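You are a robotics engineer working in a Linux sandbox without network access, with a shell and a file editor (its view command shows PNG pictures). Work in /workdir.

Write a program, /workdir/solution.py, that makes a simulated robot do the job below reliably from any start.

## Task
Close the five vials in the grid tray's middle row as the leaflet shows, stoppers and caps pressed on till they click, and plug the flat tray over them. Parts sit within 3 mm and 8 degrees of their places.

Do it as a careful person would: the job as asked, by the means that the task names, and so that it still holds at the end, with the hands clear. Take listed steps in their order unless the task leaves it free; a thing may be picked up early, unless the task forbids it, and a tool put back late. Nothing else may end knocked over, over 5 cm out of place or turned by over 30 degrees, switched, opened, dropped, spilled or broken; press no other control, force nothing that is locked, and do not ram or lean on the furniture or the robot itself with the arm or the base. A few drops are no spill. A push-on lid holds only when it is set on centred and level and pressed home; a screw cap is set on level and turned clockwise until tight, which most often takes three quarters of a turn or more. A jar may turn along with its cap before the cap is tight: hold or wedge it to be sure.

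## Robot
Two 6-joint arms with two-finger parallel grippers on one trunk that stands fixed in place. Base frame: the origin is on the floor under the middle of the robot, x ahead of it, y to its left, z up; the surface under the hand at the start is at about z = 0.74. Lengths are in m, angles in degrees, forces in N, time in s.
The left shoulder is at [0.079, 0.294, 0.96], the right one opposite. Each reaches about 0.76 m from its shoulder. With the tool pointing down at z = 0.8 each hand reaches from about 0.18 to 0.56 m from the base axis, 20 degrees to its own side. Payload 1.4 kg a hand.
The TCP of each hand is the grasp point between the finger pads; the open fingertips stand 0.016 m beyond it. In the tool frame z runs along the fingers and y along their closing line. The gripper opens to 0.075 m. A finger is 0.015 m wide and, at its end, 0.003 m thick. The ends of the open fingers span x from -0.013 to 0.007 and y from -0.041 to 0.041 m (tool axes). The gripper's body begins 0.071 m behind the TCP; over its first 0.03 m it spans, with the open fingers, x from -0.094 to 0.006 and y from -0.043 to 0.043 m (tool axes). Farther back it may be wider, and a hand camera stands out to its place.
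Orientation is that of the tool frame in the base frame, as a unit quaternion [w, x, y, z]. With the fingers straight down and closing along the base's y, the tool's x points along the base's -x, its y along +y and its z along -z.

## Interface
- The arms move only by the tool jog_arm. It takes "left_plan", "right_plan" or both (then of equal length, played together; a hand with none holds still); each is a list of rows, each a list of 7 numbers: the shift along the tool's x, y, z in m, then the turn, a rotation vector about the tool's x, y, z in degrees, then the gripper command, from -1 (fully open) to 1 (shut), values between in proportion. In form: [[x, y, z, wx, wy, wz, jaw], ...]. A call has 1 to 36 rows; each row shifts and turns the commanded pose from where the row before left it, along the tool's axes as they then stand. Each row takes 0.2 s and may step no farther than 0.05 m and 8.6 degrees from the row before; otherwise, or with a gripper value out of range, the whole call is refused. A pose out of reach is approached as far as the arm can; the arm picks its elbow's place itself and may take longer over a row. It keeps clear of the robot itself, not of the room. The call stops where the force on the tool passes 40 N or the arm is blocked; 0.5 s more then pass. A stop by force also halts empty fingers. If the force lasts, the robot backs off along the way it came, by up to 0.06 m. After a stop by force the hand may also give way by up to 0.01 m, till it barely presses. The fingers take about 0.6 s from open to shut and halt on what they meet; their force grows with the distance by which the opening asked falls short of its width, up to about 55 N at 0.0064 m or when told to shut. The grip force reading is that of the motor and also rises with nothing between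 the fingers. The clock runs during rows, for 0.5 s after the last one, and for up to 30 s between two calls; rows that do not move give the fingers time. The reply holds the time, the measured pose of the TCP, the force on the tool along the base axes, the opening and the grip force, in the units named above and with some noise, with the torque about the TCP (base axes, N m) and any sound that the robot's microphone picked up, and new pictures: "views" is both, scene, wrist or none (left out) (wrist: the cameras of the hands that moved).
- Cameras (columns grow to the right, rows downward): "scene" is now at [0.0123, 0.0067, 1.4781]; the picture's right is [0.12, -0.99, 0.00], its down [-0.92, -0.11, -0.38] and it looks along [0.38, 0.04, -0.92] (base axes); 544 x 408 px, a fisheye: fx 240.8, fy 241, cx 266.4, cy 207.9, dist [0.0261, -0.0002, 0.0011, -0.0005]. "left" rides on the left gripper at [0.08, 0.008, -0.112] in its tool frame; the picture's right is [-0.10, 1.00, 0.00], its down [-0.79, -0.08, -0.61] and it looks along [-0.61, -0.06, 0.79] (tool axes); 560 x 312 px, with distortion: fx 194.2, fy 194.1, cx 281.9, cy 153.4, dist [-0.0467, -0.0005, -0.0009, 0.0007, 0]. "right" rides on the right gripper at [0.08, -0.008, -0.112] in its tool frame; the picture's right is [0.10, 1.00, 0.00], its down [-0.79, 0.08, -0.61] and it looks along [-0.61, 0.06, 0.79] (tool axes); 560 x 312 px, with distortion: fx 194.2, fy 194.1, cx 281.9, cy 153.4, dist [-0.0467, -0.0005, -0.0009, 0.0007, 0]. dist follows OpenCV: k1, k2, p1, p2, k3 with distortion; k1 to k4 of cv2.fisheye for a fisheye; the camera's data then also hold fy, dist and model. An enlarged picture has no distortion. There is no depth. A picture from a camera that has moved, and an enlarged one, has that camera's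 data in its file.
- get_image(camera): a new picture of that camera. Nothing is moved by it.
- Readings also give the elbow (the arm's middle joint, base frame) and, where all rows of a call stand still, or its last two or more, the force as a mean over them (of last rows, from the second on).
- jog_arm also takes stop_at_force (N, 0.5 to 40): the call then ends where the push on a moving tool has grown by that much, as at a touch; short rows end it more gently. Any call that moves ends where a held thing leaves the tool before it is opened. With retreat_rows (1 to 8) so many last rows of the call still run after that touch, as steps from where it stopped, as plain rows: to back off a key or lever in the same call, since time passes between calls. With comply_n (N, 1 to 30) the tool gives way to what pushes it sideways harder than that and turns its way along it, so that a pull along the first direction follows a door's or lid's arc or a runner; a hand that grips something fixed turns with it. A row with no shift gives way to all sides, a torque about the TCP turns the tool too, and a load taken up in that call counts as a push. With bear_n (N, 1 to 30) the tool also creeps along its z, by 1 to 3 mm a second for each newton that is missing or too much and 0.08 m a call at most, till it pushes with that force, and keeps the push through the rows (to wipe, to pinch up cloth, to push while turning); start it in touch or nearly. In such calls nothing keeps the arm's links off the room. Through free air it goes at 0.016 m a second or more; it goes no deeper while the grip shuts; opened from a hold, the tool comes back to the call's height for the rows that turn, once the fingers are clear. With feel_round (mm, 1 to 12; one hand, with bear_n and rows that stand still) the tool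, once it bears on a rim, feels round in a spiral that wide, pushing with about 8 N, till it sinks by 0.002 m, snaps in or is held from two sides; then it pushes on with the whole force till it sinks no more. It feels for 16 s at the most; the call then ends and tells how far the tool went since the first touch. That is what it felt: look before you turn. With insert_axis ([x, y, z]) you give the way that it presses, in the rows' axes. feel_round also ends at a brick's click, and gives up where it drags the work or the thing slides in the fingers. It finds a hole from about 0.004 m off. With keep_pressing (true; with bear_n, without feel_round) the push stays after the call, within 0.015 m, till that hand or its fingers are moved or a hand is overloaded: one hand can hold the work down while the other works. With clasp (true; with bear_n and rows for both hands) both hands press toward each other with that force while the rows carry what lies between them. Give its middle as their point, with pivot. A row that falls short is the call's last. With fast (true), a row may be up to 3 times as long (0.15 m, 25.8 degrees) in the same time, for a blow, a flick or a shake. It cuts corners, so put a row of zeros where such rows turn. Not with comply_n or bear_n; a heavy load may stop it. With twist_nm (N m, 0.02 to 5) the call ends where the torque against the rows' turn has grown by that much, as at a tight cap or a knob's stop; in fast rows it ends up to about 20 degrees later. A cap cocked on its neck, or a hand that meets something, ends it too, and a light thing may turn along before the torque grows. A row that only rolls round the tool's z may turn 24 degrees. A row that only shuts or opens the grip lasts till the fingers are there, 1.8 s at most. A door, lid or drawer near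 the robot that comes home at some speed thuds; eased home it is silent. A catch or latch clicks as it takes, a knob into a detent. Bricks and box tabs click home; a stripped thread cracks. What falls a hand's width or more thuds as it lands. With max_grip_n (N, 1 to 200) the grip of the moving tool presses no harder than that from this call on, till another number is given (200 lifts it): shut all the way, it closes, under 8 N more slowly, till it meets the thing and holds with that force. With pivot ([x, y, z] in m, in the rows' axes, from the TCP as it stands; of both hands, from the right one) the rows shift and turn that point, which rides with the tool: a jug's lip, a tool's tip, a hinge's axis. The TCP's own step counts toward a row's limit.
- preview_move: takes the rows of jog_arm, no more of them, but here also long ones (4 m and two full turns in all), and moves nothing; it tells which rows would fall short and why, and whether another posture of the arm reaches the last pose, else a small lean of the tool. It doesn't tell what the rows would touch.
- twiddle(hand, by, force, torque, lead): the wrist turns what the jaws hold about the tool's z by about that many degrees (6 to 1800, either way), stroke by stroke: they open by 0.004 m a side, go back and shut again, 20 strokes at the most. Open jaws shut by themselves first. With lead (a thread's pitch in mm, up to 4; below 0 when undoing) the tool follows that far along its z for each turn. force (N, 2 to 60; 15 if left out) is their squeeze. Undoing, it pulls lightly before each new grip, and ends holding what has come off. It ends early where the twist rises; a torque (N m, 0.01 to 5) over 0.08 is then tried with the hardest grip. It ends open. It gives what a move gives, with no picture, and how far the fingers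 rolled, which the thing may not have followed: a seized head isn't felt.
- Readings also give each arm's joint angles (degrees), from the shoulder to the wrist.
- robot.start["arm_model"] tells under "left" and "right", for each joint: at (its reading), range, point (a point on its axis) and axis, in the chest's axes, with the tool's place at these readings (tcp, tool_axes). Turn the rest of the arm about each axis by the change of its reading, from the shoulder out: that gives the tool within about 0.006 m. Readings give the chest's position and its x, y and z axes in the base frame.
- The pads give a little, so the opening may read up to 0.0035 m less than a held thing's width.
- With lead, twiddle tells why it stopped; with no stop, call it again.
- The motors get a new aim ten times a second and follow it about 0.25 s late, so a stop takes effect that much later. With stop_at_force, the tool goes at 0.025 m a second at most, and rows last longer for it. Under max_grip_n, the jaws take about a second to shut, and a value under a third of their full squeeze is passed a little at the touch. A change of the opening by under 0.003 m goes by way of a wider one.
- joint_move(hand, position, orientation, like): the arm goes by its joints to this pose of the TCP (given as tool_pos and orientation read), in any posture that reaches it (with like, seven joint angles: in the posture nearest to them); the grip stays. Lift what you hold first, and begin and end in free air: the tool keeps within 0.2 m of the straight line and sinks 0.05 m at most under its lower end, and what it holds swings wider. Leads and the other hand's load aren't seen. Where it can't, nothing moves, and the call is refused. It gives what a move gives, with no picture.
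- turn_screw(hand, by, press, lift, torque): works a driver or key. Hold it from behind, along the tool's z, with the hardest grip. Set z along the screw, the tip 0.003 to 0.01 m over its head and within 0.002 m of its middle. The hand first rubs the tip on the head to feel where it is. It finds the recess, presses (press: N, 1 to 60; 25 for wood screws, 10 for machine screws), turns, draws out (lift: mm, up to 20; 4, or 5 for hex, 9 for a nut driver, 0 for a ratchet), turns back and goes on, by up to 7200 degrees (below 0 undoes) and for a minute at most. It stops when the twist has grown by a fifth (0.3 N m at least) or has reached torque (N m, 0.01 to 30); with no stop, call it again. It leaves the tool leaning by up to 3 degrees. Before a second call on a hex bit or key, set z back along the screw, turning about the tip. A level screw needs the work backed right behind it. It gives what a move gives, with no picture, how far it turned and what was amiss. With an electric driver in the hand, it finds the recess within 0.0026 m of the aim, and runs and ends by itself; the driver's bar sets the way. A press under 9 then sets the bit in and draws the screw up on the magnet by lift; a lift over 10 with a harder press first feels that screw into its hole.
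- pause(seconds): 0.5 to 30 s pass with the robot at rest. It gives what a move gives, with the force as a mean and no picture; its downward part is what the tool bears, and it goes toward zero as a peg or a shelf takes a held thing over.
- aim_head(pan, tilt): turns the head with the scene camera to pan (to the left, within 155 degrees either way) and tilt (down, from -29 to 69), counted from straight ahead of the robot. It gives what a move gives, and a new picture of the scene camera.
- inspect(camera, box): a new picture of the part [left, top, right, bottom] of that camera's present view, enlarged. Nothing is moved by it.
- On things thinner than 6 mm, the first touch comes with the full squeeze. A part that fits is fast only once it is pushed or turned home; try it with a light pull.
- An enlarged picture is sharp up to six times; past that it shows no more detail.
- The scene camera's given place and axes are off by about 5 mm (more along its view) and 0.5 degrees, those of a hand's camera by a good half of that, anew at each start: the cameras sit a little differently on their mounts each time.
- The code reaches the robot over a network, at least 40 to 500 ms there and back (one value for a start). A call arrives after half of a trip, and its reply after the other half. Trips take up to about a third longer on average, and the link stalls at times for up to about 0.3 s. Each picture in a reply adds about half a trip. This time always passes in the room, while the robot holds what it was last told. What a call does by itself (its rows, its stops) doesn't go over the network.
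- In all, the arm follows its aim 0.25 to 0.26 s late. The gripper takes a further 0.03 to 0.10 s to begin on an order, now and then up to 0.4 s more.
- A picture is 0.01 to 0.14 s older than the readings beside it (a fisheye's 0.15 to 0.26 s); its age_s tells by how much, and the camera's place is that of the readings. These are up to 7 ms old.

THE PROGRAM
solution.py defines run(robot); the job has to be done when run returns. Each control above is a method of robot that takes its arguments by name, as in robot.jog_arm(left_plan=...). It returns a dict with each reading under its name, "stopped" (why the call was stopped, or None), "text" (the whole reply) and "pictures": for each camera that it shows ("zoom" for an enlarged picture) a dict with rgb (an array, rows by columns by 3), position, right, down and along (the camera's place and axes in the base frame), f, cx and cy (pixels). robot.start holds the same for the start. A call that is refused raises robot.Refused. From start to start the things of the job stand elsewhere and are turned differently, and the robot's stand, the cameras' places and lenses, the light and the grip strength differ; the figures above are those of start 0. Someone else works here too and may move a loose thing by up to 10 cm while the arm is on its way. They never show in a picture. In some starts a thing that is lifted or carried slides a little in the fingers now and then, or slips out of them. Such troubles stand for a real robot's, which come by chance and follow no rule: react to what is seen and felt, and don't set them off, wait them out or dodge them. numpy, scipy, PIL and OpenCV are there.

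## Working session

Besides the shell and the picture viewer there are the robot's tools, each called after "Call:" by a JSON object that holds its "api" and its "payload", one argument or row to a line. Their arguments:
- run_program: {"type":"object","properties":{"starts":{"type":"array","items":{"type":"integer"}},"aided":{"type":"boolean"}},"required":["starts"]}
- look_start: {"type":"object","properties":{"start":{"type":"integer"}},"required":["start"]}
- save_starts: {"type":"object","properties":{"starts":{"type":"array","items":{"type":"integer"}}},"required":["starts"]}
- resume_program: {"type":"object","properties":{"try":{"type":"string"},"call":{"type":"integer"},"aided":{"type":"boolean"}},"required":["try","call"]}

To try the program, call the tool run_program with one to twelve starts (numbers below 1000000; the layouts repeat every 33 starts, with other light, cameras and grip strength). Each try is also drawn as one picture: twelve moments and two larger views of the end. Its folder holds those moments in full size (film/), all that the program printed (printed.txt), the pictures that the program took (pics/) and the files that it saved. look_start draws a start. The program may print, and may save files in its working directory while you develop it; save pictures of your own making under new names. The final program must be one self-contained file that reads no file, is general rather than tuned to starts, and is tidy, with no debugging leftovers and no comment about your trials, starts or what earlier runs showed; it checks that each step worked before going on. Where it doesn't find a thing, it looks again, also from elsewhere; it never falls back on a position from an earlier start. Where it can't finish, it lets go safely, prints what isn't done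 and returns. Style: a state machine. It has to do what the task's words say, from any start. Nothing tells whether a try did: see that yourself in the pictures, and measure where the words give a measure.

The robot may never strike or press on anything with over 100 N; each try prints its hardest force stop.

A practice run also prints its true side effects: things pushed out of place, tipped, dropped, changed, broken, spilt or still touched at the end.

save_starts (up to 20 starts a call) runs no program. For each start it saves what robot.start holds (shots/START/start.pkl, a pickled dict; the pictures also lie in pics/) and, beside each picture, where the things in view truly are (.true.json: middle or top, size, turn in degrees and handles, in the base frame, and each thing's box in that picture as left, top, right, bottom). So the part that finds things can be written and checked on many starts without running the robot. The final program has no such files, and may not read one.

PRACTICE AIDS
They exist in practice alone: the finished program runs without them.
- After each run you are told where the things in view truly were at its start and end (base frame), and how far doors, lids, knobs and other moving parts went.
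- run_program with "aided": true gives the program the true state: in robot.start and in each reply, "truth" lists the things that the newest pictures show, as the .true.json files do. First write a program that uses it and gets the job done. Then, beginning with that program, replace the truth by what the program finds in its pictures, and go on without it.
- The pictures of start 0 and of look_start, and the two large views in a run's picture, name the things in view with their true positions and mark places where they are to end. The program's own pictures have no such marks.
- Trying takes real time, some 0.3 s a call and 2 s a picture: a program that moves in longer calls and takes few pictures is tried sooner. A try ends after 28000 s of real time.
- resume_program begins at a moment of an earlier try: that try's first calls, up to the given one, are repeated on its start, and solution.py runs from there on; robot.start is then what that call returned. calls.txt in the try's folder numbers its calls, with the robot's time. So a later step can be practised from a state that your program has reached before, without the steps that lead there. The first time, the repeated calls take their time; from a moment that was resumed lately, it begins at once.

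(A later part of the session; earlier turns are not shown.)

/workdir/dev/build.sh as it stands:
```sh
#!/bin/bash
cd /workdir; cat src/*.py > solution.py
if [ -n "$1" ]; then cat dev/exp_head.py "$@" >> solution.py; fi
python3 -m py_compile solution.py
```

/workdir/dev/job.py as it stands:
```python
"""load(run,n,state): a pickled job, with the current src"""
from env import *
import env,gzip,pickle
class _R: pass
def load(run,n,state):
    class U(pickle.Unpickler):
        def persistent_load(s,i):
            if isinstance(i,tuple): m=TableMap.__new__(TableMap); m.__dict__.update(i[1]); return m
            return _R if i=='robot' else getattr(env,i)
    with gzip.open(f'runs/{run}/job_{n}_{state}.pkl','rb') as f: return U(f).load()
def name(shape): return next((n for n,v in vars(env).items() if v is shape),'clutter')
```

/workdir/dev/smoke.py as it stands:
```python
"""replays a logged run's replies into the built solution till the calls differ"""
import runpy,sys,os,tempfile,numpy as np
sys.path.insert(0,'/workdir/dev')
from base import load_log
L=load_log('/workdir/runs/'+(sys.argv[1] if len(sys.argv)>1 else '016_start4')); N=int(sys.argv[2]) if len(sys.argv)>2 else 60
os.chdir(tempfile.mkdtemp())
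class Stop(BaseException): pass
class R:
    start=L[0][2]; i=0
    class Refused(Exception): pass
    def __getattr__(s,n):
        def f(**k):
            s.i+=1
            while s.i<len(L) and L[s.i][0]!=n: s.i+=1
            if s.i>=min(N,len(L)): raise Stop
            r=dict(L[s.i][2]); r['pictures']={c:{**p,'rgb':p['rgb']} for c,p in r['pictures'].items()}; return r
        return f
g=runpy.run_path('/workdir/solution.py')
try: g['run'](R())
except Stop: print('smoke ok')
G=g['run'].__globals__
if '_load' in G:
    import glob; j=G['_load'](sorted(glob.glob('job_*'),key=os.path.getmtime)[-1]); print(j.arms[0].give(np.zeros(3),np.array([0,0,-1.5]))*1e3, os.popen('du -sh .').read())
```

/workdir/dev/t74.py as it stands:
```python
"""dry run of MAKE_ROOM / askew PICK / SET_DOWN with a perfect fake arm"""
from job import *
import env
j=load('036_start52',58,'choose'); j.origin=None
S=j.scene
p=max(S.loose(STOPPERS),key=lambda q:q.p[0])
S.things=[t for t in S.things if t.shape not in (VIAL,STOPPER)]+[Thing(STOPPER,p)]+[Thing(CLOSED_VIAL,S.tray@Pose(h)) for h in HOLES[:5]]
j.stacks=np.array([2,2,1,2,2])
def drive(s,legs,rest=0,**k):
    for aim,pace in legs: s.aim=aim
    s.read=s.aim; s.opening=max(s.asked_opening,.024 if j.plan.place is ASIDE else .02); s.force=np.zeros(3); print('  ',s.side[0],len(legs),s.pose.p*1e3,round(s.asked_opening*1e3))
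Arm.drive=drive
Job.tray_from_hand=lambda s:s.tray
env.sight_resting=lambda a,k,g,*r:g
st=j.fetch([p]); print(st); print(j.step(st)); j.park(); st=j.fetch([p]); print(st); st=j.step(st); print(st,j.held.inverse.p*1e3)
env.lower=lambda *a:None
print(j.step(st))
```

```bash
cd /workdir; cat src/60_job.py
```

```text
# ---------------------------------------------------------------- the job, as a state machine

class State(Enum):
    SURVEY = auto()           # park the arms, and find all things with the head's camera
    CALIBRATE = auto()        # learn how far an arm's readings are off
    CHOOSE = auto()           # plan the next part's way: vials, then stoppers, then caps, then the cover
    SEARCH = auto()           # look for it with the hands' cameras
    MAKE_ROOM = auto()        # slide the grid tray a little, if it bars the way to the part
    PICK = auto()             # take it up
    HAND_OVER = auto()        # pass it to the other hand, for a new grip
    SET_DOWN = auto()         # put it on the table, for a new grip
    CARRY = auto()            # bring it over its seat
    ALIGN = auto()            # centre it there by sight
    INSERT = auto()           # set it in
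    TUG = auto()              # try whether a cap is fast
    PRESS = auto()            # press it home with the fingertips
    CHECK = auto()            # see that it is home
    RECOVER = auto()          # back off after a trouble
    FINISH = auto()           # let go, park and report
    DONE = auto()


class Job:
    """Each state is the method of its name, which returns the next state. A Trouble leads to RECOVER."""
    PATIENCE = 8
    # Where to try again, in mm, along the camera's line of sight and across it.
    TRIAL_OFFSETS = ((0, 0), (0, 0), (-1.1, 0), (1.1, 0), (0, 1.2), (0, -1.2), (-2.2, 0), (2.2, 0))

    def __init__(self, robot):
        self.robot, self.head, self.random = robot, Head(robot), np.random.default_rng(1)
        self.arms = [Arm(robot, side) for side in ("left", "right")]
        self.stacks, self.covered = np.zeros(5, int), False
        self.scene, self.plan = None, NO_PLAN
        self.held = None              # the part's pose in the tool's frame
        self.tray = None              # the grid tray's pose, as last seen
        self.origin = None            # its pose before it was first slid aside
        self.home = None              # the part's final pose in the grid tray's frame
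        self.unchecked = False        # a part has been brought to its seat, and not yet looked at there
        self.attempts = self.troubles = self.regrips = 0

    def step(self, state):
        return getattr(self, state.name.lower())()

    def run(self, state=State.SURVEY):
        while state is not State.DONE:
            try:
                state = self.step(state)
            except Exception as trouble:
                print(f"{state.name.lower()}: {trouble}")
                self.troubles += 1
                state = State.RECOVER if self.troubles <= self.PATIENCE + 3 else State.FINISH

    @property
    def kind(self):
        return (*SMALL_PARTS, COVERS)[self.stacks.min()]

    @property
    def arm(self):
        return self.plan.arm

    @property
    def things(self):
        return self.scene.things if self.scene else [Thing(TRUNK, Pose())]

    @property
    def planner(self):
        seats = [2] if self.kind is COVERS else np.flatnonzero(self.stacks == self.stacks.min())
        return Planner(self.scene, self.kind, seats, self.arms, self.troubles, self.regrips)

    @property
    def onward(self):
        """The state that takes the held part where the plan has it go."""
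        return {ON_TABLE: State.SET_DOWN, IN_THE_AIR: State.HAND_OVER}.get(self.plan.place, State.CARRY)

    @property
    def blind(self):
        """Whether the hand that is to take a small part will not see it then."""
        tools, things = self.plan.part @ self.plan.grip.poses[None], self.scene.without(self.plan.part.p)
        return self.kind in SMALL_PARTS and is_hidden(self.arm, tools, tools(FINGER_TIP * Z), things).all()

    @property
    def true_grip(self):
        return self.plan.grip._replace(poses=self.held.inverse)

    @property
    def grip_will_do(self):
        """Whether the part sits in the fingers much as planned, so that the hand has room at the seat."""
        hand = placed(self.plan.target @ self.held.inverse[None], hand_balls(self.arm.opening))
        slip = norm(self.held.inverse.step_to(self.plan.grip.poses)[3:])
        return (is_held(self.arm, self.plan.grip) and slip < 14 * DEG
                and clearance(hand, self.scene.without(self.plan.target.p))[0] > -GRAZE)

    @property
    def load(self):
        return placed(self.held, self.kind.shape.balls)

    @property
    def seat(self):
        return self.tray @ self.home

    @property
    def trial_offset(self):
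        sight = spun(Z, bearing(self.seat.p - self.arm.pose(self.arm.mount.p)))
        return sight(np.r_[self.TRIAL_OFFSETS[self.attempts], 0] * MM)

    def tool_over_seat(self, height):
        """The tool's pose that has the held part's foot at that height over the tray."""
        return self.seat @ self.held.inverse + Z * (height - self.kind.home)

    def around(self, arm):
        """All that may be in that arm's way."""
        return self.things + [other.body(other.pose, other.opening, self.load if self.holds(other) else NO_LOAD)
                              for other in self.arms if other is not arm]

    def holds(self, arm):
        return self.held is not None and arm is self.arm

    def adopt(self, plan):
        self.plan, self.tray = plan, self.scene.tray
        self.home = self.tray.inverse @ plan.target
        self.attempts, self.unchecked, plan.arm.snapped = 0, False, False

    def go_for(self, part):
        """Plans anew for a part that a hand's camera has made out."""
        part += Z * max(0, TABLE - part(self.kind.shape.points)[:, 2].min())
        self.scene.replace(self.kind.shape, part)
        return self.fetch([part])

    def fetch(self, parts):
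        self.adopt(self.planner.fetch(parts, self.origin or self.scene.tray))
        self.park([arm for arm in self.arms if arm is not self.arm])
        return State.MAKE_ROOM if self.plan.place is ASIDE else State.PICK

    def park(self, arms=None):
        for arm in arms or sorted(self.arms, key=self.holds):
            if self.holds(arm):
                self.bring(parking_pose(arm, self.things, self.load))
            elif norm(arm.pose.p - arm.park.p) > 0.04:
                travel(arm, arm.park, self.around(arm))

    def bring(self, tool):
        travel(self.arm, tool, self.things, self.load, 20 * MM + 0.18 * self.kind.shape.size)
        self.check_grip()

    def check_grip(self):
        if self.arm.opening < 2 * MM:
            self.held = None
            raise Trouble(f"the {self.kind.name} has slipped out of the fingers")

    def sight_load(self):
        """Finds the part in the fingers. The long cover takes the head's camera, whose picture is then given back."""
        arm = self.arm
        self.check_grip()
        if self.kind in SMALL_PARTS:
            self.held = sight_held(arm, self.kind, self.held)
            return None
        view = self.head.look_at(arm.pose(self.held(COVER.centre)), 0.18)
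        arm.hide_in(view)
        self.held = sight_held_cover(view, arm.pose, self.plan.grip.poses.inverse)
        view.hide(COVER, arm.pose @ self.held)
        return view

    def tray_from_hand(self):
        """The grid tray's pose; a camera that is hardly above it is not asked."""
        if self.arm.pose(self.arm.mount.p)[2] < self.tray.p[2] + 20 * MM:
            return self.tray
        view = self.arm.look()
        for seat in np.flatnonzero(self.stacks):
            view.hide(CLOSED_VIAL, self.tray @ Pose(HOLES[seat]))
        return sight_tray(view, self.tray)

    def sight_work(self):
        view = self.sight_load()
        self.tray = follow_tray(view, self.tray) if view else self.tray_from_hand()

    def release(self):
        self.arm.relax()
        self.scene.things.append(Thing(self.kind.shape, self.arm.pose @ self.held))
        self.held = None
        let_go(self.arm, self.kind, self.plan.grip)

    def leave_in_seat(self):
        self.attempts = 0
        self.release()
        return State.PRESS if self.kind.clicks and not self.arm.snapped else State.CHECK

    def try_again(self):
        self.arm.relax()
        self.attempts += 1
        return State.ALIGN

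    def survey(self):
        self.park()
        self.scene = Scene(self.head.overview((0, 10, -10)[self.troubles % 3]), self.stacks)
        return State.CHOOSE if all(arm.calibrated for arm in self.arms) else State.CALIBRATE

    def choose(self):
        if self.held is not None:
            self.adopt(self.planner.put_away(self.arm, self.true_grip, self.troubles < 4))
            return self.onward
        if self.troubles > self.PATIENCE:
            return State.FINISH
        if not self.scene.loose(self.kind) or self.troubles == self.PATIENCE // 2:
            return State.SEARCH
        state = self.fetch(self.scene.loose(self.kind))
        return State.SEARCH if state is State.PICK and self.blind else state

    def search(self):
        """Looks for the next part with the hands' cameras, place by place."""
        for place in self.scene.hiding_places(self.kind):
            arm, other = sorted(self.arms, key=lambda each: norm(each.base - place))
            self.park([other])
            arm.asked_opening = FULLY_OPEN
            tools = arm.model.tool(lookouts(arm, place + circle(8) * 50 * MM, self.things, 45 * MM, self.random)[:6])
            if len(tools):
                travel(arm, tools[unit(tools(arm.mount.p) - place)[:, 2].argmax()], self.things, rest=4)
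                part = look_for(arm, self.kind, place, self.scene)
                if part is not None:
                    return self.go_for(part)
        raise Trouble(f"the hands' cameras find no {self.kind.name}")

    def calibrate(self):
        """Looks at the grid tray from postures that differ widely, and fits the arm's model to what is seen."""
        arm, tray = next(arm for arm in self.arms if not arm.calibrated), self.scene.tray
        arm.asked_opening = FULLY_OPEN
        arm.sightings, visited, mounted = [], [], False
        while len(arm.sightings) < 7 and len(visited) < 12:
            margin = 55 * MM if len(arm.sightings) < 3 else 35 * MM
            options = lookouts(arm, tray(HOLES), self.things, margin, self.random)
            novelty = norm(options[:, None] - visited).min(1) if visited else -norm(options - options.mean(0))
            visited.append(options[novelty.argmax()])
            travel(arm, arm.model.tool(visited[-1]), self.things, margin=margin, rest=5)
            mounted = mounted or arm.find_mount()
            match = find_tray(arm.look(), tray.p, 0.05, [0.05] * 3 + [0.1] * 3)
            if mounted and match:
                arm.learn(tray, match.pose)
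        self.survey()
        if len(arm.sightings) < 5 or norm(self.scene.tray(SOCKETS) - tray(SOCKETS)).max() > 3 * MM:
            raise Trouble(f"the {arm.side} hand has too few views of the grid tray where it now is")
        arm.calibrated = True
        return State.CHOOSE if arm is self.arms[-1] else State.CALIBRATE

    def make_room(self):
        """Slides the grid tray along the table, held by the wall between two of its holes."""
        arm, plan = self.arm, self.plan
        self.origin, self.troubles = self.origin or plan.part, self.troubles + 1
        arm.asked_opening = plan.grip.widths + FINGER_PLAY
        travel(arm, plan.part @ plan.grip.poses + 35 * MM * Z, self.things, rest=4)
        held = grasp(TRAYS, plan, self.tray_from_hand())
        try:
            arm.slide(plan.target @ held.inverse + Z * -2 * MM, 2 * MM)
            arm.settle(plan.target @ held.inverse, 2 * MM, tries=4)
        finally:
            let_go(arm, TRAYS, plan.grip)
        self.scene = self.scene.with_tray_at(plan.target)
        return State.SURVEY

    def pick(self):
        if self.regrips > 2 * self.PATIENCE:
            return State.FINISH
        part = approach(self.kind, self.plan, self.things, self.blind)
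        others = self.scene.without(self.plan.part.p)
        if not is_alike(part, self.plan.part):
            self.scene.things, self.regrips = others, self.regrips + 1
            return self.go_for(part)
        self.held, self.scene.things = grasp(self.kind, self.plan, part, self.blind), others
        self.arm.nudge(Z * (35 if self.kind is COVERS else 20) * MM, rest=0)
        return self.onward

    def hand_over(self):
        """Holds the cover out, and lets go of it once the other hand has it."""
        giver, grip = self.arm, self.plan.grip
        self.bring(self.plan.target @ self.held.inverse)
        with suppress(Trouble):
            self.sight_load()
        giver.settle(self.plan.target @ self.held.inverse, 5 * MM, turn_within=2 * DEG)
        plan = self.planner.take_over(giver, self.true_grip)
        self.held = grasp(self.kind, plan, approach(self.kind, plan, self.around(plan.arm)))
        self.adopt(plan)
        let_go(giver, self.kind, grip)
        travel(giver, giver.park, self.around(giver))
        self.regrips += 1
        return self.onward

    def carry(self):
        self.bring(self.tool_over_seat(HOVER))
        self.sight_work()
        if norm(self.seat.p - self.plan.target.p) > 15 * MM:
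            raise Trouble("the grid tray has been moved")
        self.unchecked = True
        return State.ALIGN

    def align(self):
        arm, kind = self.arm, self.kind
        arm.slide(self.tool_over_seat(kind.entry + 9 * MM), rest=3)
        self.sight_work()
        if self.attempts == len(self.TRIAL_OFFSETS):
            raise Trouble(f"the {kind.name} does not go home")
        if not self.grip_will_do:
            raise Trouble(f"the {kind.name} has turned in the fingers")
        above = self.tool_over_seat(kind.entry + 6 * MM) + self.trial_offset
        arm.settle(above, np.array([0.8, 0.8, 2.5]) * MM, self.held.p, 7, min(1.2 * DEG, 1.2 * MM / kind.shape.size))
        self.sight_work()
        return State.INSERT

    def insert(self):
        """Sets the part in lightly. Only a cap that is seen to be on is then pressed while it is held."""
        arm, kind = self.arm, self.kind
        goal = self.tool_over_seat(kind.home) + self.trial_offset
        lower(arm, goal, self.held.p, kind.entry - kind.home + MM, LIGHT_PUSH + 0.6 * self.attempts)
        if kind is COVERS:
            work_in(arm, goal, self.held.p)
        self.sight_work()
        part = self.seat.inverse @ arm.pose @ self.held
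        inside = part(kind.feet)[:, 2].max() < kind.leeway and part.tilt < 10 * DEG
        if inside and kind is CAPS:
            lower(arm, arm.pose, self.held.p, np.inf, 14)
            return self.leave_in_seat() if arm.snapped else State.TUG
        return self.leave_in_seat() if inside or arm.snapped else self.try_again()

    def tug(self):
        """A cap that was not heard to click is lifted a little: if it is fast, vial and stopper come along."""
        arm = self.arm
        arm.relax()
        arm.settle(self.tool_over_seat(CAPS.entry + 7 * MM), MM, self.held.p)
        self.sight_work()
        if shows_stopper(arm.look(), arm.pose @ self.held, self.tray @ Pose(HOLES[self.plan.place])):
            return self.try_again()
        lower(arm, self.tool_over_seat(CAPS.home), self.held.p, 3 * MM, LIGHT_PUSH)
        return self.leave_in_seat() if norm(arm.pose(self.held.p) - self.seat.p) < 6 * MM else self.try_again()

    def press(self):
        """Presses on the part's middle with the fingertips."""
        arm, kind = self.arm, self.kind
        arm.asked_opening = 4 * MM
        tip, top = FINGER_TIP * Z + finger_flare(0) * X, Z * kind.shape.height
        travel(arm, pressing_pose(arm, tip, self.seat(top + 20 * MM * Z), self.things), self.things, rest=3)
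        if kind is not COVERS:
            self.tray = self.tray_from_hand()
        touching = arm.pose + (self.seat(top) - arm.pose(tip))
        arm.slide(touching + 10 * MM * Z)
        arm.settle(touching + 10 * MM * Z, np.array([1, 1, 3]) * MM, tip)
        self.attempts += 1
        lower(arm, touching, tip, 5 * MM, 6 + 4 * self.attempts)
        arm.relax()
        arm.nudge(10 * MM * Z, rest=0)
        arm.asked_opening = 40 * MM
        arm.nudge(20 * MM * Z, rest=2)
        return State.CHECK

    def distance_from_home(self):
        """How far the part that was let go lies from its place, or None if it is not to be seen there."""
        if self.kind is COVERS:
            self.park()
            view = self.head.look_at(self.seat(SLAB.centre), 0.175)
            try:
                cover = sight_cover(view, self.seat, self.seat.p, Z, [2 * MM, 0.03, 2 * MM, 0.1, 0.01, 0.1])
            except Trouble:
                return None
            view.hide(COVER, cover)
            self.tray = follow_tray(view, self.tray)
            return norm(cover(SOCKETS + SLAB.centre) - self.seat(SOCKETS + SLAB.centre)).max()
        for step in np.array([[0, 0, 0], [0, 0, 25], [-15, 0, 20]]) * MM:
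            self.arm.nudge(step)
            self.tray = self.tray_from_hand()
            miss = sight_seated(self.arm, self.kind, self.seat)
            if miss is not None:
                return miss
        return None

    def check(self):
        """Counts the part once it has clicked or is seen to be home; what is seen to be off is pressed again first."""
        snapped, miss = self.arm.snapped, self.distance_from_home()
        home = miss is not None and miss < 3 * MM
        if miss is not None and not (home and snapped >= self.kind.clicks) and self.attempts < 3:
            return State.PRESS
        self.unchecked = False
        if not (snapped or home):
            raise Trouble(f"the {self.kind.name} is not in its seat")
        if self.kind is COVERS:
            self.covered = True
            return State.FINISH
        self.stacks[self.plan.place] += 1
        self.troubles = self.regrips = 0
        return State.SURVEY

    def set_down(self):
        arm = self.arm
        self.bring(self.plan.target @ self.held.inverse + 40 * MM * Z)
        with suppress(Trouble):
            self.sight_load()
        self.bring(self.plan.target @ self.held.inverse + 20 * MM * Z)
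        points = self.held(self.kind.shape.points)
        touching = arm.pose + Z * (TABLE - arm.pose(points)[:, 2].min())
        arm.settle(touching + 12 * MM * Z, 3 * MM)
        lower(arm, touching, np.zeros(3), 5 * MM, LIGHT_PUSH)
        part = self.kind.settled(arm.pose @ self.held)
        self.release()
        self.regrips += 1
        return State.SURVEY if self.kind is COVERS or is_alike(part, Pose()) else self.go_for(part)

    def recover(self):
        """Takes the load off the hand and lifts it out of whatever it is in."""
        arm = self.arm
        if arm and arm.pose.p[2] < TABLE + 0.12:
            arm.relax()
            arm.nudge(30 * MM * Z)
        self.attempts = 0
        return State.CHECK if self.unchecked and self.held is None else State.SURVEY

    def finish(self):
        """Leaves the hands empty and clear, and tells what is not done."""
        while self.held is not None and self.troubles < 2 * self.PATIENCE:
            self.troubles += 1
            with suppress(Exception):
                self.step(self.choose())
        with suppress(Exception):
            self.park()
        missing = [f"the {kind.name} of place {seat + 1}"
                   for seat, count in enumerate(self.stacks) for kind in SMALL_PARTS[count:]]
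        print("The job is done." if self.covered else "Not fitted: " + ", ".join(missing + ["the cover"]))
        return State.DONE


def run(robot):
    Job(robot).run()
```

```bash
cd /workdir; export OMP_NUM_THREADS=1 OPENBLAS_NUM_THREADS=1
awk 'length>120' src/*.py; dev/build.sh dev/trace.py && python3 dev/smoke.py 031_start43 30 2>&1 | tail -8; cd dev; timeout 400 python3 t74.py 2>&1 | tail -20
```

```text
#0 t=0 SURVEY vial [0 0 0 0 0]
   seen [5, 5, 5, 1] tray [637.1 -66.  768. ] 93.6
#9 t=8 CALIBRATE vial [0 0 0 0 0]
   learn 14.8 0.1
   learn 3.7 1.1
smoke ok
[ 0.8 -0.1 -1.8 -2.8 -0.9  0. ] 3.7M	.

State.PICK
   l 47 [706.9  12.  787.9] 33
   l 1 [706.9  12.  784.5] 33
   l 1 [706.9  12.  778.3] 33
   l 1 [706.9  12.  767.2] 33
   l 1 [706.9  12.  764.6] 33
   l 1 [706.9  12.  763.8] 33
   l 0 [706.9  12.  763.8] 26
   l 1 [706.9  12.  760.5] 26
   l 1 [706.9  12.  759.4] 26
   l 0 [706.9  12.  759.4] 0
   l 1 [707.   11.9 779.5] 0
State.SET_DOWN [-8.4  0.4 20.2]
   l 19 [393.5 -18.5 803.1] 0
   l 2 [393.5 -18.5 783.1] 0
   l 1 [393.5 -18.4 777.4] 0
   l 1 [393.5 -18.4 777.4] 0
   l 1 [393.5 -18.4 777.4] 29
   l 1 [393.5 -18.5 802. ] 29
State.SURVEY
```

```bash
cd /workdir; cat src/50_handling.py; cat src/25_kinds.py
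```

```text
# ---------------------------------------------------------------- close work

FINE = 0.5 * MM
LIGHT_PUSH = 3.0


def sight_tray(view, guess):
    spread = [0.03, 0.03, 0.02, 0.03, 0.03, 0.1]
    image, guesses = whiteness(view.rgb), guess + np.outer(both_ways(9 * MM, 3 * MM), Z)
    start = seek(view, image, tray_outline, guesses, disc(np.eye(3), 15 * MM, 2 * MM), 2 * MM, 0.03)[0]
    match = match_edges(view, image, tray_outline, start, spread, (3 * MM, 1.5 * MM, 0, 0), 0.08)
    elsewhere = find_tray(view, guess.p, 0.15, spread) if match.share < 0.88 else None
    if match.share < 0.5 or elsewhere and elsewhere.merit > 1.25 * match.merit:
        raise Trouble("the grid tray is not where it was seen")
    return match.pose


def close_view(arm, kind, pose, radius):
    return arm.look_at(pose(kind.shape.centre), 0.9 * kind.shape.size + radius + MM)


def seek_part(view, kind, guesses, radius, above=-np.inf, pace=FINE):
    """The guesses, the likeliest first, each moved by `radius` at most; only what is `above` that height counts."""
    return seek(view, kind.feature(view.rgb), partial(kind.outline, above=above), guesses,
                disc(view.pose.R, radius, pace), pace, kind.contrast)


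def fit_part(view, image, kind, guesses, spread, axes=np.eye(3), above=-np.inf):
    return best_of(match_edges(view, image, partial(kind.outline, above=above), guess, spread,
                               (1.4 * FINE, FINE, 0.6 * FINE), kind.contrast, axes, centre=kind.shape.centre)
                   for guess in guesses)


def fit_resting(view, kind, guess, radius):
    """The best match of a small part that rests in the way of the guess, within `radius` of it."""
    guesses = seek_part(view, kind, guess + np.outer(both_ways(12 * MM, 3 * MM), unit(guess.p - view.pose.p)), radius)
    return fit_part(view, kind.feature(view.rgb), kind, guesses,
                    [0.02, 0.02, 0.012, 0.01, 0.01, 1e-4 + np.sin(guess.tilt) ** 4])


def fit_any_rest(view, kind, guess, radius):
    """The same for a part that may have fallen over; it is taken to rest otherwise only if that fits clearly better."""
    match, others = fit_resting(view, kind, guess, radius), []
    for tilt in kind.rests:
        poses = kind.turns @ spun(X, tilt * DEG) @ Pose(-kind.shape.centre) + guess(kind.shape.centre)
        if tilt % 180 == 0:
            others.append(fit_resting(view, kind, poses[0], radius))
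        elif match.share < 0.8:
            others += [fit_resting(view, kind, pose, 4 * MM) for pose in seek_part(view, kind, poses, radius, pace=MM)]
    other = best_of(each for each in others if not is_alike(each.pose, guess))
    match = other if other.merit > 1.08 * match.merit else match
    return match._replace(pose=right_way_round(view, match.pose)) if kind is CAPS else match


def right_way_round(view, cap):
    """A cap's outline hardly tells its ends apart, but its mouth is much darker than its rim."""
    facing = unit(cap.inverse(view.pose.p) - CAP.centre)[2]
    rings = np.array([circle(48) * 8.8 * MM, circle(48) * 11.5 * MM]) + Z * CAP.height * (facing > 0)
    middle, rim = np.median(view.sample(cap(rings))[..., 1], 1) + 5
    agrees = abs(facing) < 0.25 or (middle < 0.7 * rim) == (facing < 0)
    return cap if agrees else cap @ Pose(Z * CAP.height) @ spun(X, np.pi)


def is_alike(pose, other):
    return pose.axis @ other.axis > np.cos(20 * DEG)


def sight_resting(arm, kind, guess, radius, fit=fit_resting):
    if kind is COVERS:
        return sight_cover(arm.look(), guess, arm.pose.p, Z, [2 * MM, 3 * MM, 3 * MM, 0.04, 0.02, 0.02])
    match = fit(close_view(arm, kind, guess, radius), kind, guess, radius)
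    if match.share < 0.5:
        raise Trouble(f"the {kind.name} is not where it was seen")
    return match.pose


def look_for(arm, kind, place, scene):
    """The pose of a loose part that the hand's camera finds round the place, or None."""
    chart = TableMap([arm.look()], place, 0.12 + kind.shape.size)
    chart.top = scene.map.value(scene.map.top, chart.grid)
    for thing in scene.things:
        if thing.shape in (LEAFLET, COVER, CLOSED_VIAL) or thing.shape is TRAY and kind in (VIALS, COVERS):
            chart.hide(*thing, 5)
    if kind is COVERS:
        return chart.find_cover(scene.white)
    for spot in chart.spots(kind, 3):
        on_tray = TRAY.distance(scene.tray.inverse(chart.on_level(spot, TRAY_TOP + 7 * MM))) < 10 * MM
        guess = Pose(chart.on_level(spot, (TRAY_TOP if on_tray else TABLE) + 9 * MM) - kind.shape.centre)
        match = fit_any_rest(close_view(arm, kind, guess, 18 * MM), kind, guess, 18 * MM)
        if match.share > (0.6 if kind is VIALS else 0.78):
            return match.pose
    return None


def sight_held(arm, kind, held):
    """The part's pose in the tool's frame: midway between the pads, it can only slide along them and turn on them."""
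    if kind.is_askew(held.inverse):
        return held
    view = close_view(arm, kind, arm.pose @ held, 5 * MM)
    middle, closing = view.tool @ Pose(held(kind.shape.centre) * [1, 0, 1]), view.tool.R[:, 1]
    up = unit(np.cross(closing, middle.p - view.pose.p))
    slants = np.arctan2(held.axis[0], held.axis[2]) + both_ways(24 * DEG, 2 * DEG)
    guesses = middle @ spun(Y, slants) @ Pose(-kind.shape.centre)
    found = seek(view, kind.feature(view.rgb), kind.outline, guesses, np.outer(both_ways(7 * MM, FINE / 2), up),
                 FINE, kind.contrast)
    match = fit_part(view, colours(view.rgb), kind, [guesses[0], found[0]], [0.01, FINE, 1.5 * MM, 0.005, 0.05, 0.005],
                     np.c_[up, closing, np.cross(up, closing)])
    return view.tool.inverse @ match.pose if match.share > 0.45 else held


def sight_seated(arm, kind, seat):
    """How far the part is from home, or None if it is not to be seen there."""
    view = close_view(arm, kind, seat, 6 * MM)
    above = (kind.entry - kind.home if kind in (VIALS, STOPPERS) else 0) - MM
    match = fit_part(view, kind.feature(view.rgb), kind, seek_part(view, kind, seat[None], 6 * MM, above),
                     [0.003, 0.003, 0.015, 0.05, 0.05, 1e-4], above=above)
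    return norm(match.pose(kind.shape.centre) - seat(kind.shape.centre)) if match.share > 0.4 else None


def shows_stopper(view, cap, hole):
    """Whether a dark stopper is to be seen over that hole of the white tray, beneath the lifted cap."""
    view.hide(CAP, cap, 0)
    rings = hole(np.array([circle(48) * 8 * MM + Z * (STOPPERS.home + 11 * MM), circle(48) * 21 * MM]))
    (stopper, tray), seen = view.sample(rings)[..., 1], view.shows(view.project(rings[0]))
    return not seen.any() or np.median(stopper[seen]) < 0.5 * np.percentile(tray, 80)


def sight_cover(view, guess, near, free_axis, spread):
    """The cover's pose. The spread holds at the point `near`, for its length, for `free_axis` and square to both."""
    image, pivot = colours(view.rgb), Pose(guess(COVER.nearest(guess.inverse(near))))
    third = unit(np.cross(guess.R @ [1, 0, 0.01], free_axis))
    angle, roll = combinations(both_ways(min(3 * spread[4], 24 * DEG), DEG), both_ways(3 * spread[3], 4 * DEG))
    rolled = guess @ Pose(SLAB.centre) @ spun(X, roll) @ Pose(-SLAB.centre)
    starts = seek(view, image, hollow_cover_outline, pivot @ spun(free_axis, angle) @ pivot.inverse @ rolled,
                  disc(view.pose.R, 18 * MM, 1.5 * MM), 1.5 * MM, COVERS.contrast)
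    axes = np.c_[np.cross(free_axis, third), free_axis, third]
    match = best_of(match_edges(view, image, hollow_cover_outline, guess, spread, (3 * MM, 1.5 * MM, 0, 0),
                                COVERS.contrast, axes, start, guess.inverse(pivot.p))
                    for start in [guess] + starts[:12])
    if match.share < 0.5:
        raise Trouble("the cover is not where it should be")
    return match.pose


def sight_held_cover(view, tool, held):
    """The cover's pose in the tool's frame; it turns most easily about the pads' closing line."""
    spread = [4 * MM, 1.2 * MM, 4 * MM, 0.14, 0.3, 0.008]
    return tool.inverse @ sight_cover(view, tool @ held, tool.p, tool.R[:, 1], spread)


def follow_tray(view, tray):
    """The grid tray's place on the table, from the little of it that the picture may show."""
    view.hide(CLOSED_ROW, tray)
    if view.shows(drawn(view, tray_outline, tray)[1]).sum() < 30:
        return tray
    match = match_edges(view, whiteness(view.rgb), tray_outline, tray, TableMap.ON_TABLE / 5, (4 * MM, 2 * MM, 0), 0.08)
    if match.share < 0.4:
        raise Trouble("the grid tray has been moved")
    return match.pose


def is_held(arm, grip):
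    return -5 * MM < arm.opening - grip.widths < 3 * MM


def approach(kind, plan, things, blind=False):
    """Brings the open fingers near a part; gives its pose as the hand's camera sees it from there or from above."""
    arm, part, tool = plan.arm, plan.part, plan.part @ plan.grip.poses
    arm.asked_opening = plan.grip.widths + FINGER_PLAY
    if blind:
        with suppress(Trouble):
            travel(arm, tool + HOVER * Z, things, rest=4)
            part = sight_resting(arm, kind, part, 8 * MM)
    travel(arm, tool + kind.way_out(tool, plan.grip.exits), things, rest=4)
    return part if blind else sight_resting(arm, kind, part, 14 * MM, fit_any_rest)


def close_in(kind, plan, part, blind):
    """Takes the open fingers round the part, guided by the hand's camera; gives the part's pose as last seen."""
    arm, grip = plan.arm, plan.grip.poses
    way_out = kind.way_out(part @ grip, plan.grip.exits)
    for share in (0.8, 0.5):
        arm.settle(part @ grip + share * way_out, (1.5 + 2.5 * abs(unit(way_out))) * MM, PADS, 4)
    arm.slide(part @ grip + 0.15 * way_out, rest=2)
    if kind in SMALL_PARTS and not blind:
        part = sight_resting(arm, kind, part, 4 * MM)
    arm.settle(part @ grip, kind.precision, PADS, 7)
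    grip += Z * -ASKEW_LIFT * kind.is_askew(grip)
    if norm(arm.pose(PADS) - part(grip(PADS))) > kind.precision:
        arm.grip(plan.grip.widths + FINGER_PLAY / 2)    # a wide finger may rest on something near by
        arm.settle(part @ grip, kind.precision, PADS, 4)
    if norm((arm.pose(PADS) - part(grip(PADS)))[:2]) > 4 * kind.precision:
        raise Trouble(f"the fingers do not get to the {kind.name}")
    return part


def grasp(kind, plan, part, blind=False):
    """Closes the fingers on the part; gives the part's pose in the tool's frame."""
    try:
        part = close_in(kind, plan, part, blind)
        plan.arm.grip(0, kind.squeeze)
        if not is_held(plan.arm, plan.grip):
            raise Trouble(f"the fingers have not closed on the {kind.name}")
    except Trouble:
        let_go(plan.arm, kind, plan.grip)
        raise
    held = plan.arm.pose.inverse @ part
    return held + Y * -held(plan.grip.poses(PADS))[1]


def let_go(arm, kind, grip):
    arm.asked_opening = max(arm.opening + 8 * MM, grip.widths + FINGER_PLAY - 4 * MM * (kind in SMALL_PARTS))
    arm.relax(rest=3)
    arm.nudge(kind.way_out(arm.pose, grip.exits))


def lower(arm, goal, point, touch, push):
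    """Lowers a point of the tool toward its place at `goal` till it presses with `push`, or till there is a click.

    More than `touch` above that place it should be in free air, so the force read there is the joints' friction.
    A level hand gives way at the wrist, and is steered back. A stretched arm skids, a millimetre or so for each newton.
    """
    friction, steering = 2.0, 0.3 * Z if goal.axis[2] < -0.3 else 0.4
    for _ in range(45):
        miss = goal(point) - arm.pose(point)
        free = -miss[2] > touch
        if free:
            friction = np.clip(arm.force[2], friction, 4)
        load = max(arm.force[2] - friction, norm(miss[:2]) / MM * (miss[2] > -MM))
        if arm.snapped or load > push + 3 * free or miss[2] > 12 * MM:
            return
        step = arm.give(point, -Z) if load > LIGHT_PUSH else np.r_[-2 * MM * Z, 0, 0, 0]
        arm.nudge(step + arm.step_at(point, 0.5 * miss * [1, 1, 0], steering * arm.pose.step_to(goal)[3:]), rest=0)


def work_in(arm, goal, point):
    """Stirs pins that rest in their funnels till they sink."""
    for _ in range(3):
        if (arm.pose(point) - goal(point))[2] > 2 * MM:
            arm.drive([(arm.aim + shift, 6 * MM) for shift in (*circle(8) * 4 * MM, 0 * X)])
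            lower(arm, goal + (arm.pose(point) - goal(point)) * [1, 1, 0], point, np.inf, LIGHT_PUSH + 1)


# ---------------------------------------------------------------- the parts and their grips

Thing = namedtuple("Thing", "shape pose")
ASKEW_LIFT = 4.5 * MM         # keeps the lower finger off the table while the hand is wide open


class Grips(namedtuple("Grips", "poses widths costs exits")):
    """Arrays: the tool's poses in the part's frame, the widths between the pads, how unwelcome each grip is,
    and the shifts, in the tool's frame, that take the open fingers off the part."""

    @staticmethod
    def of(poses, width, costs, way_off=0 * X):
        return Grips(poses, np.full(len(poses), width), np.zeros(len(poses)) + costs, way_off @ poses.R)

    def only(self, index):
        return Grips(*(each[index] for each in self))

    def __add__(self, other):
        return Grips(Pose.stack([self.poses, other.poses]), *joined([self[1:], other[1:]]))


def pinching(heading, pitch, depth, roll=0):
    """Leaning poses of the tool whose pads reach `depth` below the origin."""
    pitches, index = np.unique(np.clip(wrap(pitch, np.pi), -30 * DEG, 50 * DEG), return_inverse=True)
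    points = np.array([pad_point(each, depth) for each in pitches])[index]
    return leaning(heading, pitch) @ spun(Z, roll) @ Pose(-points)


def round_grips(depth, upright, inverted):
    """Grips across a round part, at every slant to its axis; at some 25 degrees the camera shows it best.

    `upright` and `inverted` give the width and the height at which it is taken when it stands either way up.
    """
    slants = np.r_[-180:180:5, 42.5, 47.5]
    widths, heights = np.where((-130 < slants) & (slants < 150), np.c_[upright].T, np.c_[inverted].T) * MM
    costs = np.interp(slants, [-10, 0, 15, 25, 35, 50, 55], [4, 1.6, 0.25, 0, 0.1, 0.5, 5])
    return Grips.of(pinching(0, slants * DEG, depth * MM) + np.outer(heights, Z), widths, costs)


def askew_grips():
    """Grips on a stopper with the hand rolled, so that its camera clears the table; they reach a little farther."""
    slants, rolls = combinations(np.arange(51, 59) * DEG, [-30 * DEG, 30 * DEG])
    return Grips.of(pinching(0, slants, 6 * MM, rolls) + Z * (11 * MM + ASKEW_LIFT), 19 * MM, 12)


def cover_grips():
    """Grips on the rim, as one holds a plate, and across the cover, from either face."""
    along, depth, angle, roll = combinations(np.arange(-99, 100, 11) * MM, np.array([11, 15]) * MM,
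                                             np.arange(20, 161, 10) * DEG, [-np.pi / 2, np.pi / 2])
    tips = np.c_[along, depth - 27 * MM, np.full(len(along), SLAB.centre[2])]
    grips = Grips.of(leaning(angle, np.pi / 2) @ spun(Z, roll) @ Pose([-MM, 0, -FINGER_TIP]) + tips, 16.5 * MM,
                     1.5 + (along / (70 * MM)) ** 2 + 0.5 * (depth < 13 * MM), -35 * MM * Y)
    along, pitch = combinations(np.arange(-75, 76, 15) * MM, np.arange(-30, 61, 5) * DEG)
    for face, depth in ((Pose(), 10 * MM), (spun(X, np.pi), 5 * MM)):
        grips += Grips.of(face @ pinching(0, pitch, depth) + (SLAB.centre + np.outer(along, X)), 54 * MM,
                          (along / (40 * MM)) ** 2, face(35 * MM * Z))
    grips = grips.only(grips.poses.inverse(COVER.points)[..., 2].min(1) > -0.13)
    for width in np.unique(grips.widths):
        hand, some = hand_balls(width + FINGER_PLAY), grips.widths == width
        gaps = COVER.distance(grips.poses[some](hand[:, :3])) - hand[:, 3]
        body_gaps = gaps[:, hand[:, 2] < -0.07].min(1)
        grips.costs[some] += np.where(gaps.min(1) > 0, 3 * np.exp(-body_gaps / (5 * MM)), np.inf)
    return grips.only(np.isfinite(grips.costs))


def tray_grips():
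    """Grips on the wall between two holes of an outer row; a hard squeeze would wedge the fingers out of them."""
    along, row, pitch = combinations(HOLES[:4, 0] + HOLE_PITCH / 2, HOLES[5::5, 1], np.arange(15, 31, 5) * DEG)
    poses = pinching(-np.sign(row) * np.pi / 2, pitch, 13 * MM) + np.c_[along, row, 0 * row]
    return Grips.of(poses, 24 * MM, (along / (40 * MM)) ** 2)


@dataclass(eq=False)
class Kind:
    """What the program knows of one kind of part. Heights are those of its foot over the tray's top."""
    name: str
    shape: Shape
    grips: Grips
    feature: object           # gives the picture values that fall across its outline
    contrast: float           # by at least this much
    entry: float              # the height at which it first meets its seat
    home: float               # the height at which it is home
    leeway: float             # how far short of home it is surely in its seat
    rests: tuple              # the tilts, in degrees, at which it rests; it is put down at the last only in need
    details: tuple = ()       # shapes whose outlines show within its own
    clicks: bool = False
    feet: tuple = ((0, 0, 0),)
    symmetry: int = 36
    squeeze: float = 30
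    precision: float = 0.9 * MM

    @property
    def turns(self):
        return spun(Z, np.arange(self.symmetry) * 2 * np.pi / self.symmetry)

    def outline(self, eye, above=-np.inf):
        points, normals = joined([shape.outline(eye) for shape in (self.shape, *self.details)])
        return points[points[:, 2] > above], normals[points[:, 2] > above]

    def resting(self, tilt):
        """The part's pose on a surface at the origin, its middle over it."""
        pose = spun(X, tilt * DEG) @ Pose(-self.shape.centre)
        return pose + Z * -pose(self.shape.points)[:, 2].min()

    def settled(self, pose):
        """The pose in which the part comes to rest on the table when it is let go of in this one."""
        tilt = min(self.rests, key=lambda each: abs(each * DEG - pose.tilt))
        return spun(Z, bearing(pose.axis) + np.pi / 2) @ self.resting(tilt) + [*pose(self.shape.centre)[:2], TABLE]

    def is_askew(self, grips):
        return (self is STOPPERS) & (abs(grips.R[..., 2, 1]) > 0.3)

    def way_out(self, tools, exits):
        """The shift that takes open fingers clear of the part: straight up, where the grip has no exit of its own."""
        return (tools.R @ exits[..., None])[..., 0] + Z * (4 * MM if exits.any() else self.shape.height / 2 + 18 * MM)


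VIALS = Kind("vial", VIAL, round_grips(7, (24.8, 28.5), (24.8, 12)), colours, 0.03,
             entry=0, home=-16 * MM, leeway=5 * MM, rests=(0, 92), details=(VIAL_LIP, POWDER))
STOPPERS = Kind("stopper", STOPPER, round_grips(4, (19, 11), (12.4, 2)) + askew_grips(), darkness, 0.05,
                entry=32 * MM, home=23 * MM, leeway=6.5 * MM, rests=(0, 69, 180), clicks=True)
CAPS = Kind("cap", CAP, round_grips(5.5, (25.7, 9), (25.7, 5)), blueness, 0.06,
            entry=36 * MM, home=25.7 * MM, leeway=2.5 * MM, rests=(0, 90, 180), clicks=True)
COVERS = Kind("cover", COVER, cover_grips(), colours, 0.05,
              entry=0, home=-PIN_LENGTH, leeway=4.5 * MM, rests=(64, 90, 180, 0), feet=tuple(SOCKETS),
              symmetry=2, squeeze=200, precision=1.5 * MM)
TRAYS = Kind("grid tray", TRAY, tray_grips(), whiteness, 0.08,
             entry=0, home=0, leeway=0, rests=(0,), symmetry=1, squeeze=4, precision=1.5 * MM)
SMALL_PARTS = (VIALS, STOPPERS, CAPS)
```

Call:
{"api": "run_program", "payload": {
  "starts": [155,188,221,254,382,415,199,77,83,86,87,90],
  "aided": true
}}

```text
start 155: the program ran to its end; ended at 1429 s after 983 calls; force stops 0; side effects: none; picture: runs/041_start155/film.png
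truly, at the start (base frame, m): long white grid tray middle [0.55, 0.023, 0.754], turned -84.0 degrees; powder vial middle [0.506, 0.249, 0.764], turned 147.0 degrees; powder vial middle [0.337, 0.278, 0.764], turned -95.0 degrees; powder vial middle [0.427, -0.007, 0.764], turned -115.0 degrees; powder vial middle [0.482, 0.354, 0.764], turned -48.0 degrees; powder vial middle [0.388, 0.255, 0.764], turned -152.0 degrees; flat white cover tray middle [0.655, -0.271, 0.778], turned 158.0 degrees; long grey stopper middle [0.442, 0.134, 0.746], turned -123.0 degrees; blue vial cap middle [0.662, -0.046, 0.747], turned 134.0 degrees; long grey stopper middle [0.429, 0.086, 0.746], turned 160.0 degrees; blue vial cap middle [0.351, 0.007, 0.747], turned 73.0 degrees; long grey stopper middle [0.665, 0.133, 0.746], turned 22.0 degrees; blue vial cap middle [0.462, -0.325, 0.747], turned 162.0 degrees; long grey stopper middle [0.478, -0.157, 0.746], turned 36.0 degrees; blue vial cap middle [0.379, 0.054, 0.747], turned -99.0 degrees; long grey stopper middle [0.361, 0.145, 0.746], turned 98.0 degrees
truly, at the end (base frame, m): long white grid tray middle [0.539, 0.057, 0.754], turned -94.0 degrees; powder vial middle [0.537, 0.013, 0.776], turned 57.0 degrees; powder vial middle [0.539, 0.056, 0.776], turned -170.0 degrees; powder vial middle [0.534, -0.031, 0.776], turned -170.0 degrees; powder vial middle [0.542, 0.1, 0.776], turned -143.0 degrees; powder vial middle [0.545, 0.144, 0.776], turned -168.0 degrees; flat white cover tray middle [0.539, 0.057, 0.791], turned -94.0 degrees; blue vial cap middle [0.545, 0.144, 0.8], turned 110.0 degrees; long grey stopper middle [0.537, 0.013, 0.798], turned -29.0 degrees; blue vial cap middle [0.534, -0.031, 0.8],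 turned -91.0 degrees; blue vial cap middle [0.539, 0.056, 0.8], turned 167.0 degrees; blue vial cap middle [0.542, 0.1, 0.8], turned 0.0 degrees; agar dish middle [0.425, -0.495, 0.746], turned 90.0 degrees; agar dish middle [0.425, -0.425, 0.746], turned 90.0 degrees; agar dish middle [0.5, -0.53, 0.746], turned 90.0 degrees; agar dish middle [0.5, -0.46, 0.746], turned 90.0 degrees
                                                                                                                                                                                                                                                                                                                                                                                                                                                                                                                                                                                                                                                                                                                                                                                                                                                                                                                                                                                                                                                                                                                                                                                                                                                                                                                                                                                                                                                                                                                                                                                                                                                                                                                                                                                                                                                                                                                                                                                                                                                                                            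                                                                                                                                                                                                                                                                                                                                                                                                                                        
END; [3 3 3 3 3]; True; {'pick': 16, 'insert': 16, 'press': 5}

start 188: the program ran to its end; ended at 1375 s after 1024 calls; force stops 0; side effects: none; picture: runs/041_start188/film.png
truly, at the start (base frame, m): long white grid tray middle [0.55, 0.023, 0.754], turned -84.0 degrees; powder vial middle [0.506, 0.249, 0.764], turned 147.0 degrees; powder vial middle [0.337, 0.278, 0.764], turned -95.0 degrees; powder vial middle [0.427, -0.007, 0.764], turned -115.0 degrees; powder vial middle [0.482, 0.354, 0.764], turned -48.0 degrees; powder vial middle [0.388, 0.255, 0.764], turned -152.0 degrees; flat white cover tray middle [0.655, -0.271, 0.778], turned 158.0 degrees; long grey stopper middle [0.442, 0.134, 0.746], turned -123.0 degrees; blue vial cap middle [0.662, -0.046, 0.747], turned 134.0 degrees; long grey stopper middle [0.429, 0.086, 0.746], turned 160.0 degrees; blue vial cap middle [0.351, 0.007, 0.747], turned 73.0 degrees; long grey stopper middle [0.665, 0.133, 0.746], turned 22.0 degrees; blue vial cap middle [0.462, -0.325, 0.747], turned 162.0 degrees; long grey stopper middle [0.478, -0.157, 0.746], turned 36.0 degrees; blue vial cap middle [0.379, 0.054, 0.747], turned -99.0 degrees; long grey stopper middle [0.361, 0.145, 0.746], turned 98.0 degrees
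truly, at the end (base frame, m): long white grid tray middle [0.539, 0.058, 0.754], turned -99.0 degrees; powder vial middle [0.532, 0.015, 0.776], turned 63.0 degrees; powder vial middle [0.54, 0.058, 0.776], turned -178.0 degrees; powder vial middle [0.526, -0.029, 0.776], turned -178.0 degrees; powder vial middle [0.547, 0.101, 0.776], turned -148.0 degrees; powder vial middle [0.554, 0.145, 0.776], turned -175.0 degrees; flat white cover tray middle [0.54, 0.058, 0.791], turned -99.0 degrees; blue vial cap middle [0.554, 0.145, 0.8], turned 104.0 degrees; long grey stopper middle [0.532, 0.015, 0.798], turned -8.0 degrees; blue vial cap middle [0.526, -0.029, 0.8], turned -98.0 degrees; blue vial cap middle [0.547, 0.101, 0.8], turned 151.0 degrees; blue vial cap middle [0.54, 0.058, 0.8], turned 4.0 degrees; agar dish middle [0.425, -0.495, 0.746], turned 90.0 degrees; agar dish middle [0.425, -0.425, 0.746], turned 90.0 degrees; agar dish middle [0.5, -0.53, 0.746], turned 90.0 degrees; agar dish middle [0.5, -0.46, 0.746], turned 90.0 degrees
                                                                                                                                                                                                                                                                                                                                                                                                                                                                                                                                                                                                                                                                                                                                                                                                                                                                                                                                                                                                                                                                                                                                                                                                                                                                                                                                                                                    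                                                                                                                                                                                                                                                                                                                                                                                                                                                                                                                                                                                                                                                                                                                                                                                                                                                                                                                                                                                                                                                                                                                                                
END; [3 3 3 3 3]; True; {'pick': 16, 'insert': 18, 'press': 5}

start 221: the program ran to its end; ended at 1874 s after 1050 calls; force stops 0; side effects: none; picture: runs/041_start221/film.png
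truly, at the start (base frame, m): long white grid tray middle [0.55, 0.023, 0.754], turned -84.0 degrees; powder vial middle [0.506, 0.249, 0.764], turned 147.0 degrees; powder vial middle [0.337, 0.278, 0.764], turned -95.0 degrees; powder vial middle [0.427, -0.007, 0.764], turned -115.0 degrees; powder vial middle [0.482, 0.354, 0.764], turned -48.0 degrees; powder vial middle [0.388, 0.255, 0.764], turned -152.0 degrees; flat white cover tray middle [0.655, -0.271, 0.778], turned 158.0 degrees; long grey stopper middle [0.442, 0.134, 0.746], turned -123.0 degrees; blue vial cap middle [0.662, -0.046, 0.747], turned 134.0 degrees; long grey stopper middle [0.429, 0.086, 0.746], turned 160.0 degrees; blue vial cap middle [0.351, 0.007, 0.747], turned 73.0 degrees; long grey stopper middle [0.665, 0.133, 0.746], turned 22.0 degrees; blue vial cap middle [0.462, -0.325, 0.747], turned 162.0 degrees; long grey stopper middle [0.478, -0.157, 0.746], turned 36.0 degrees; blue vial cap middle [0.379, 0.054, 0.747], turned -99.0 degrees; long grey stopper middle [0.361, 0.145, 0.746], turned 98.0 degrees
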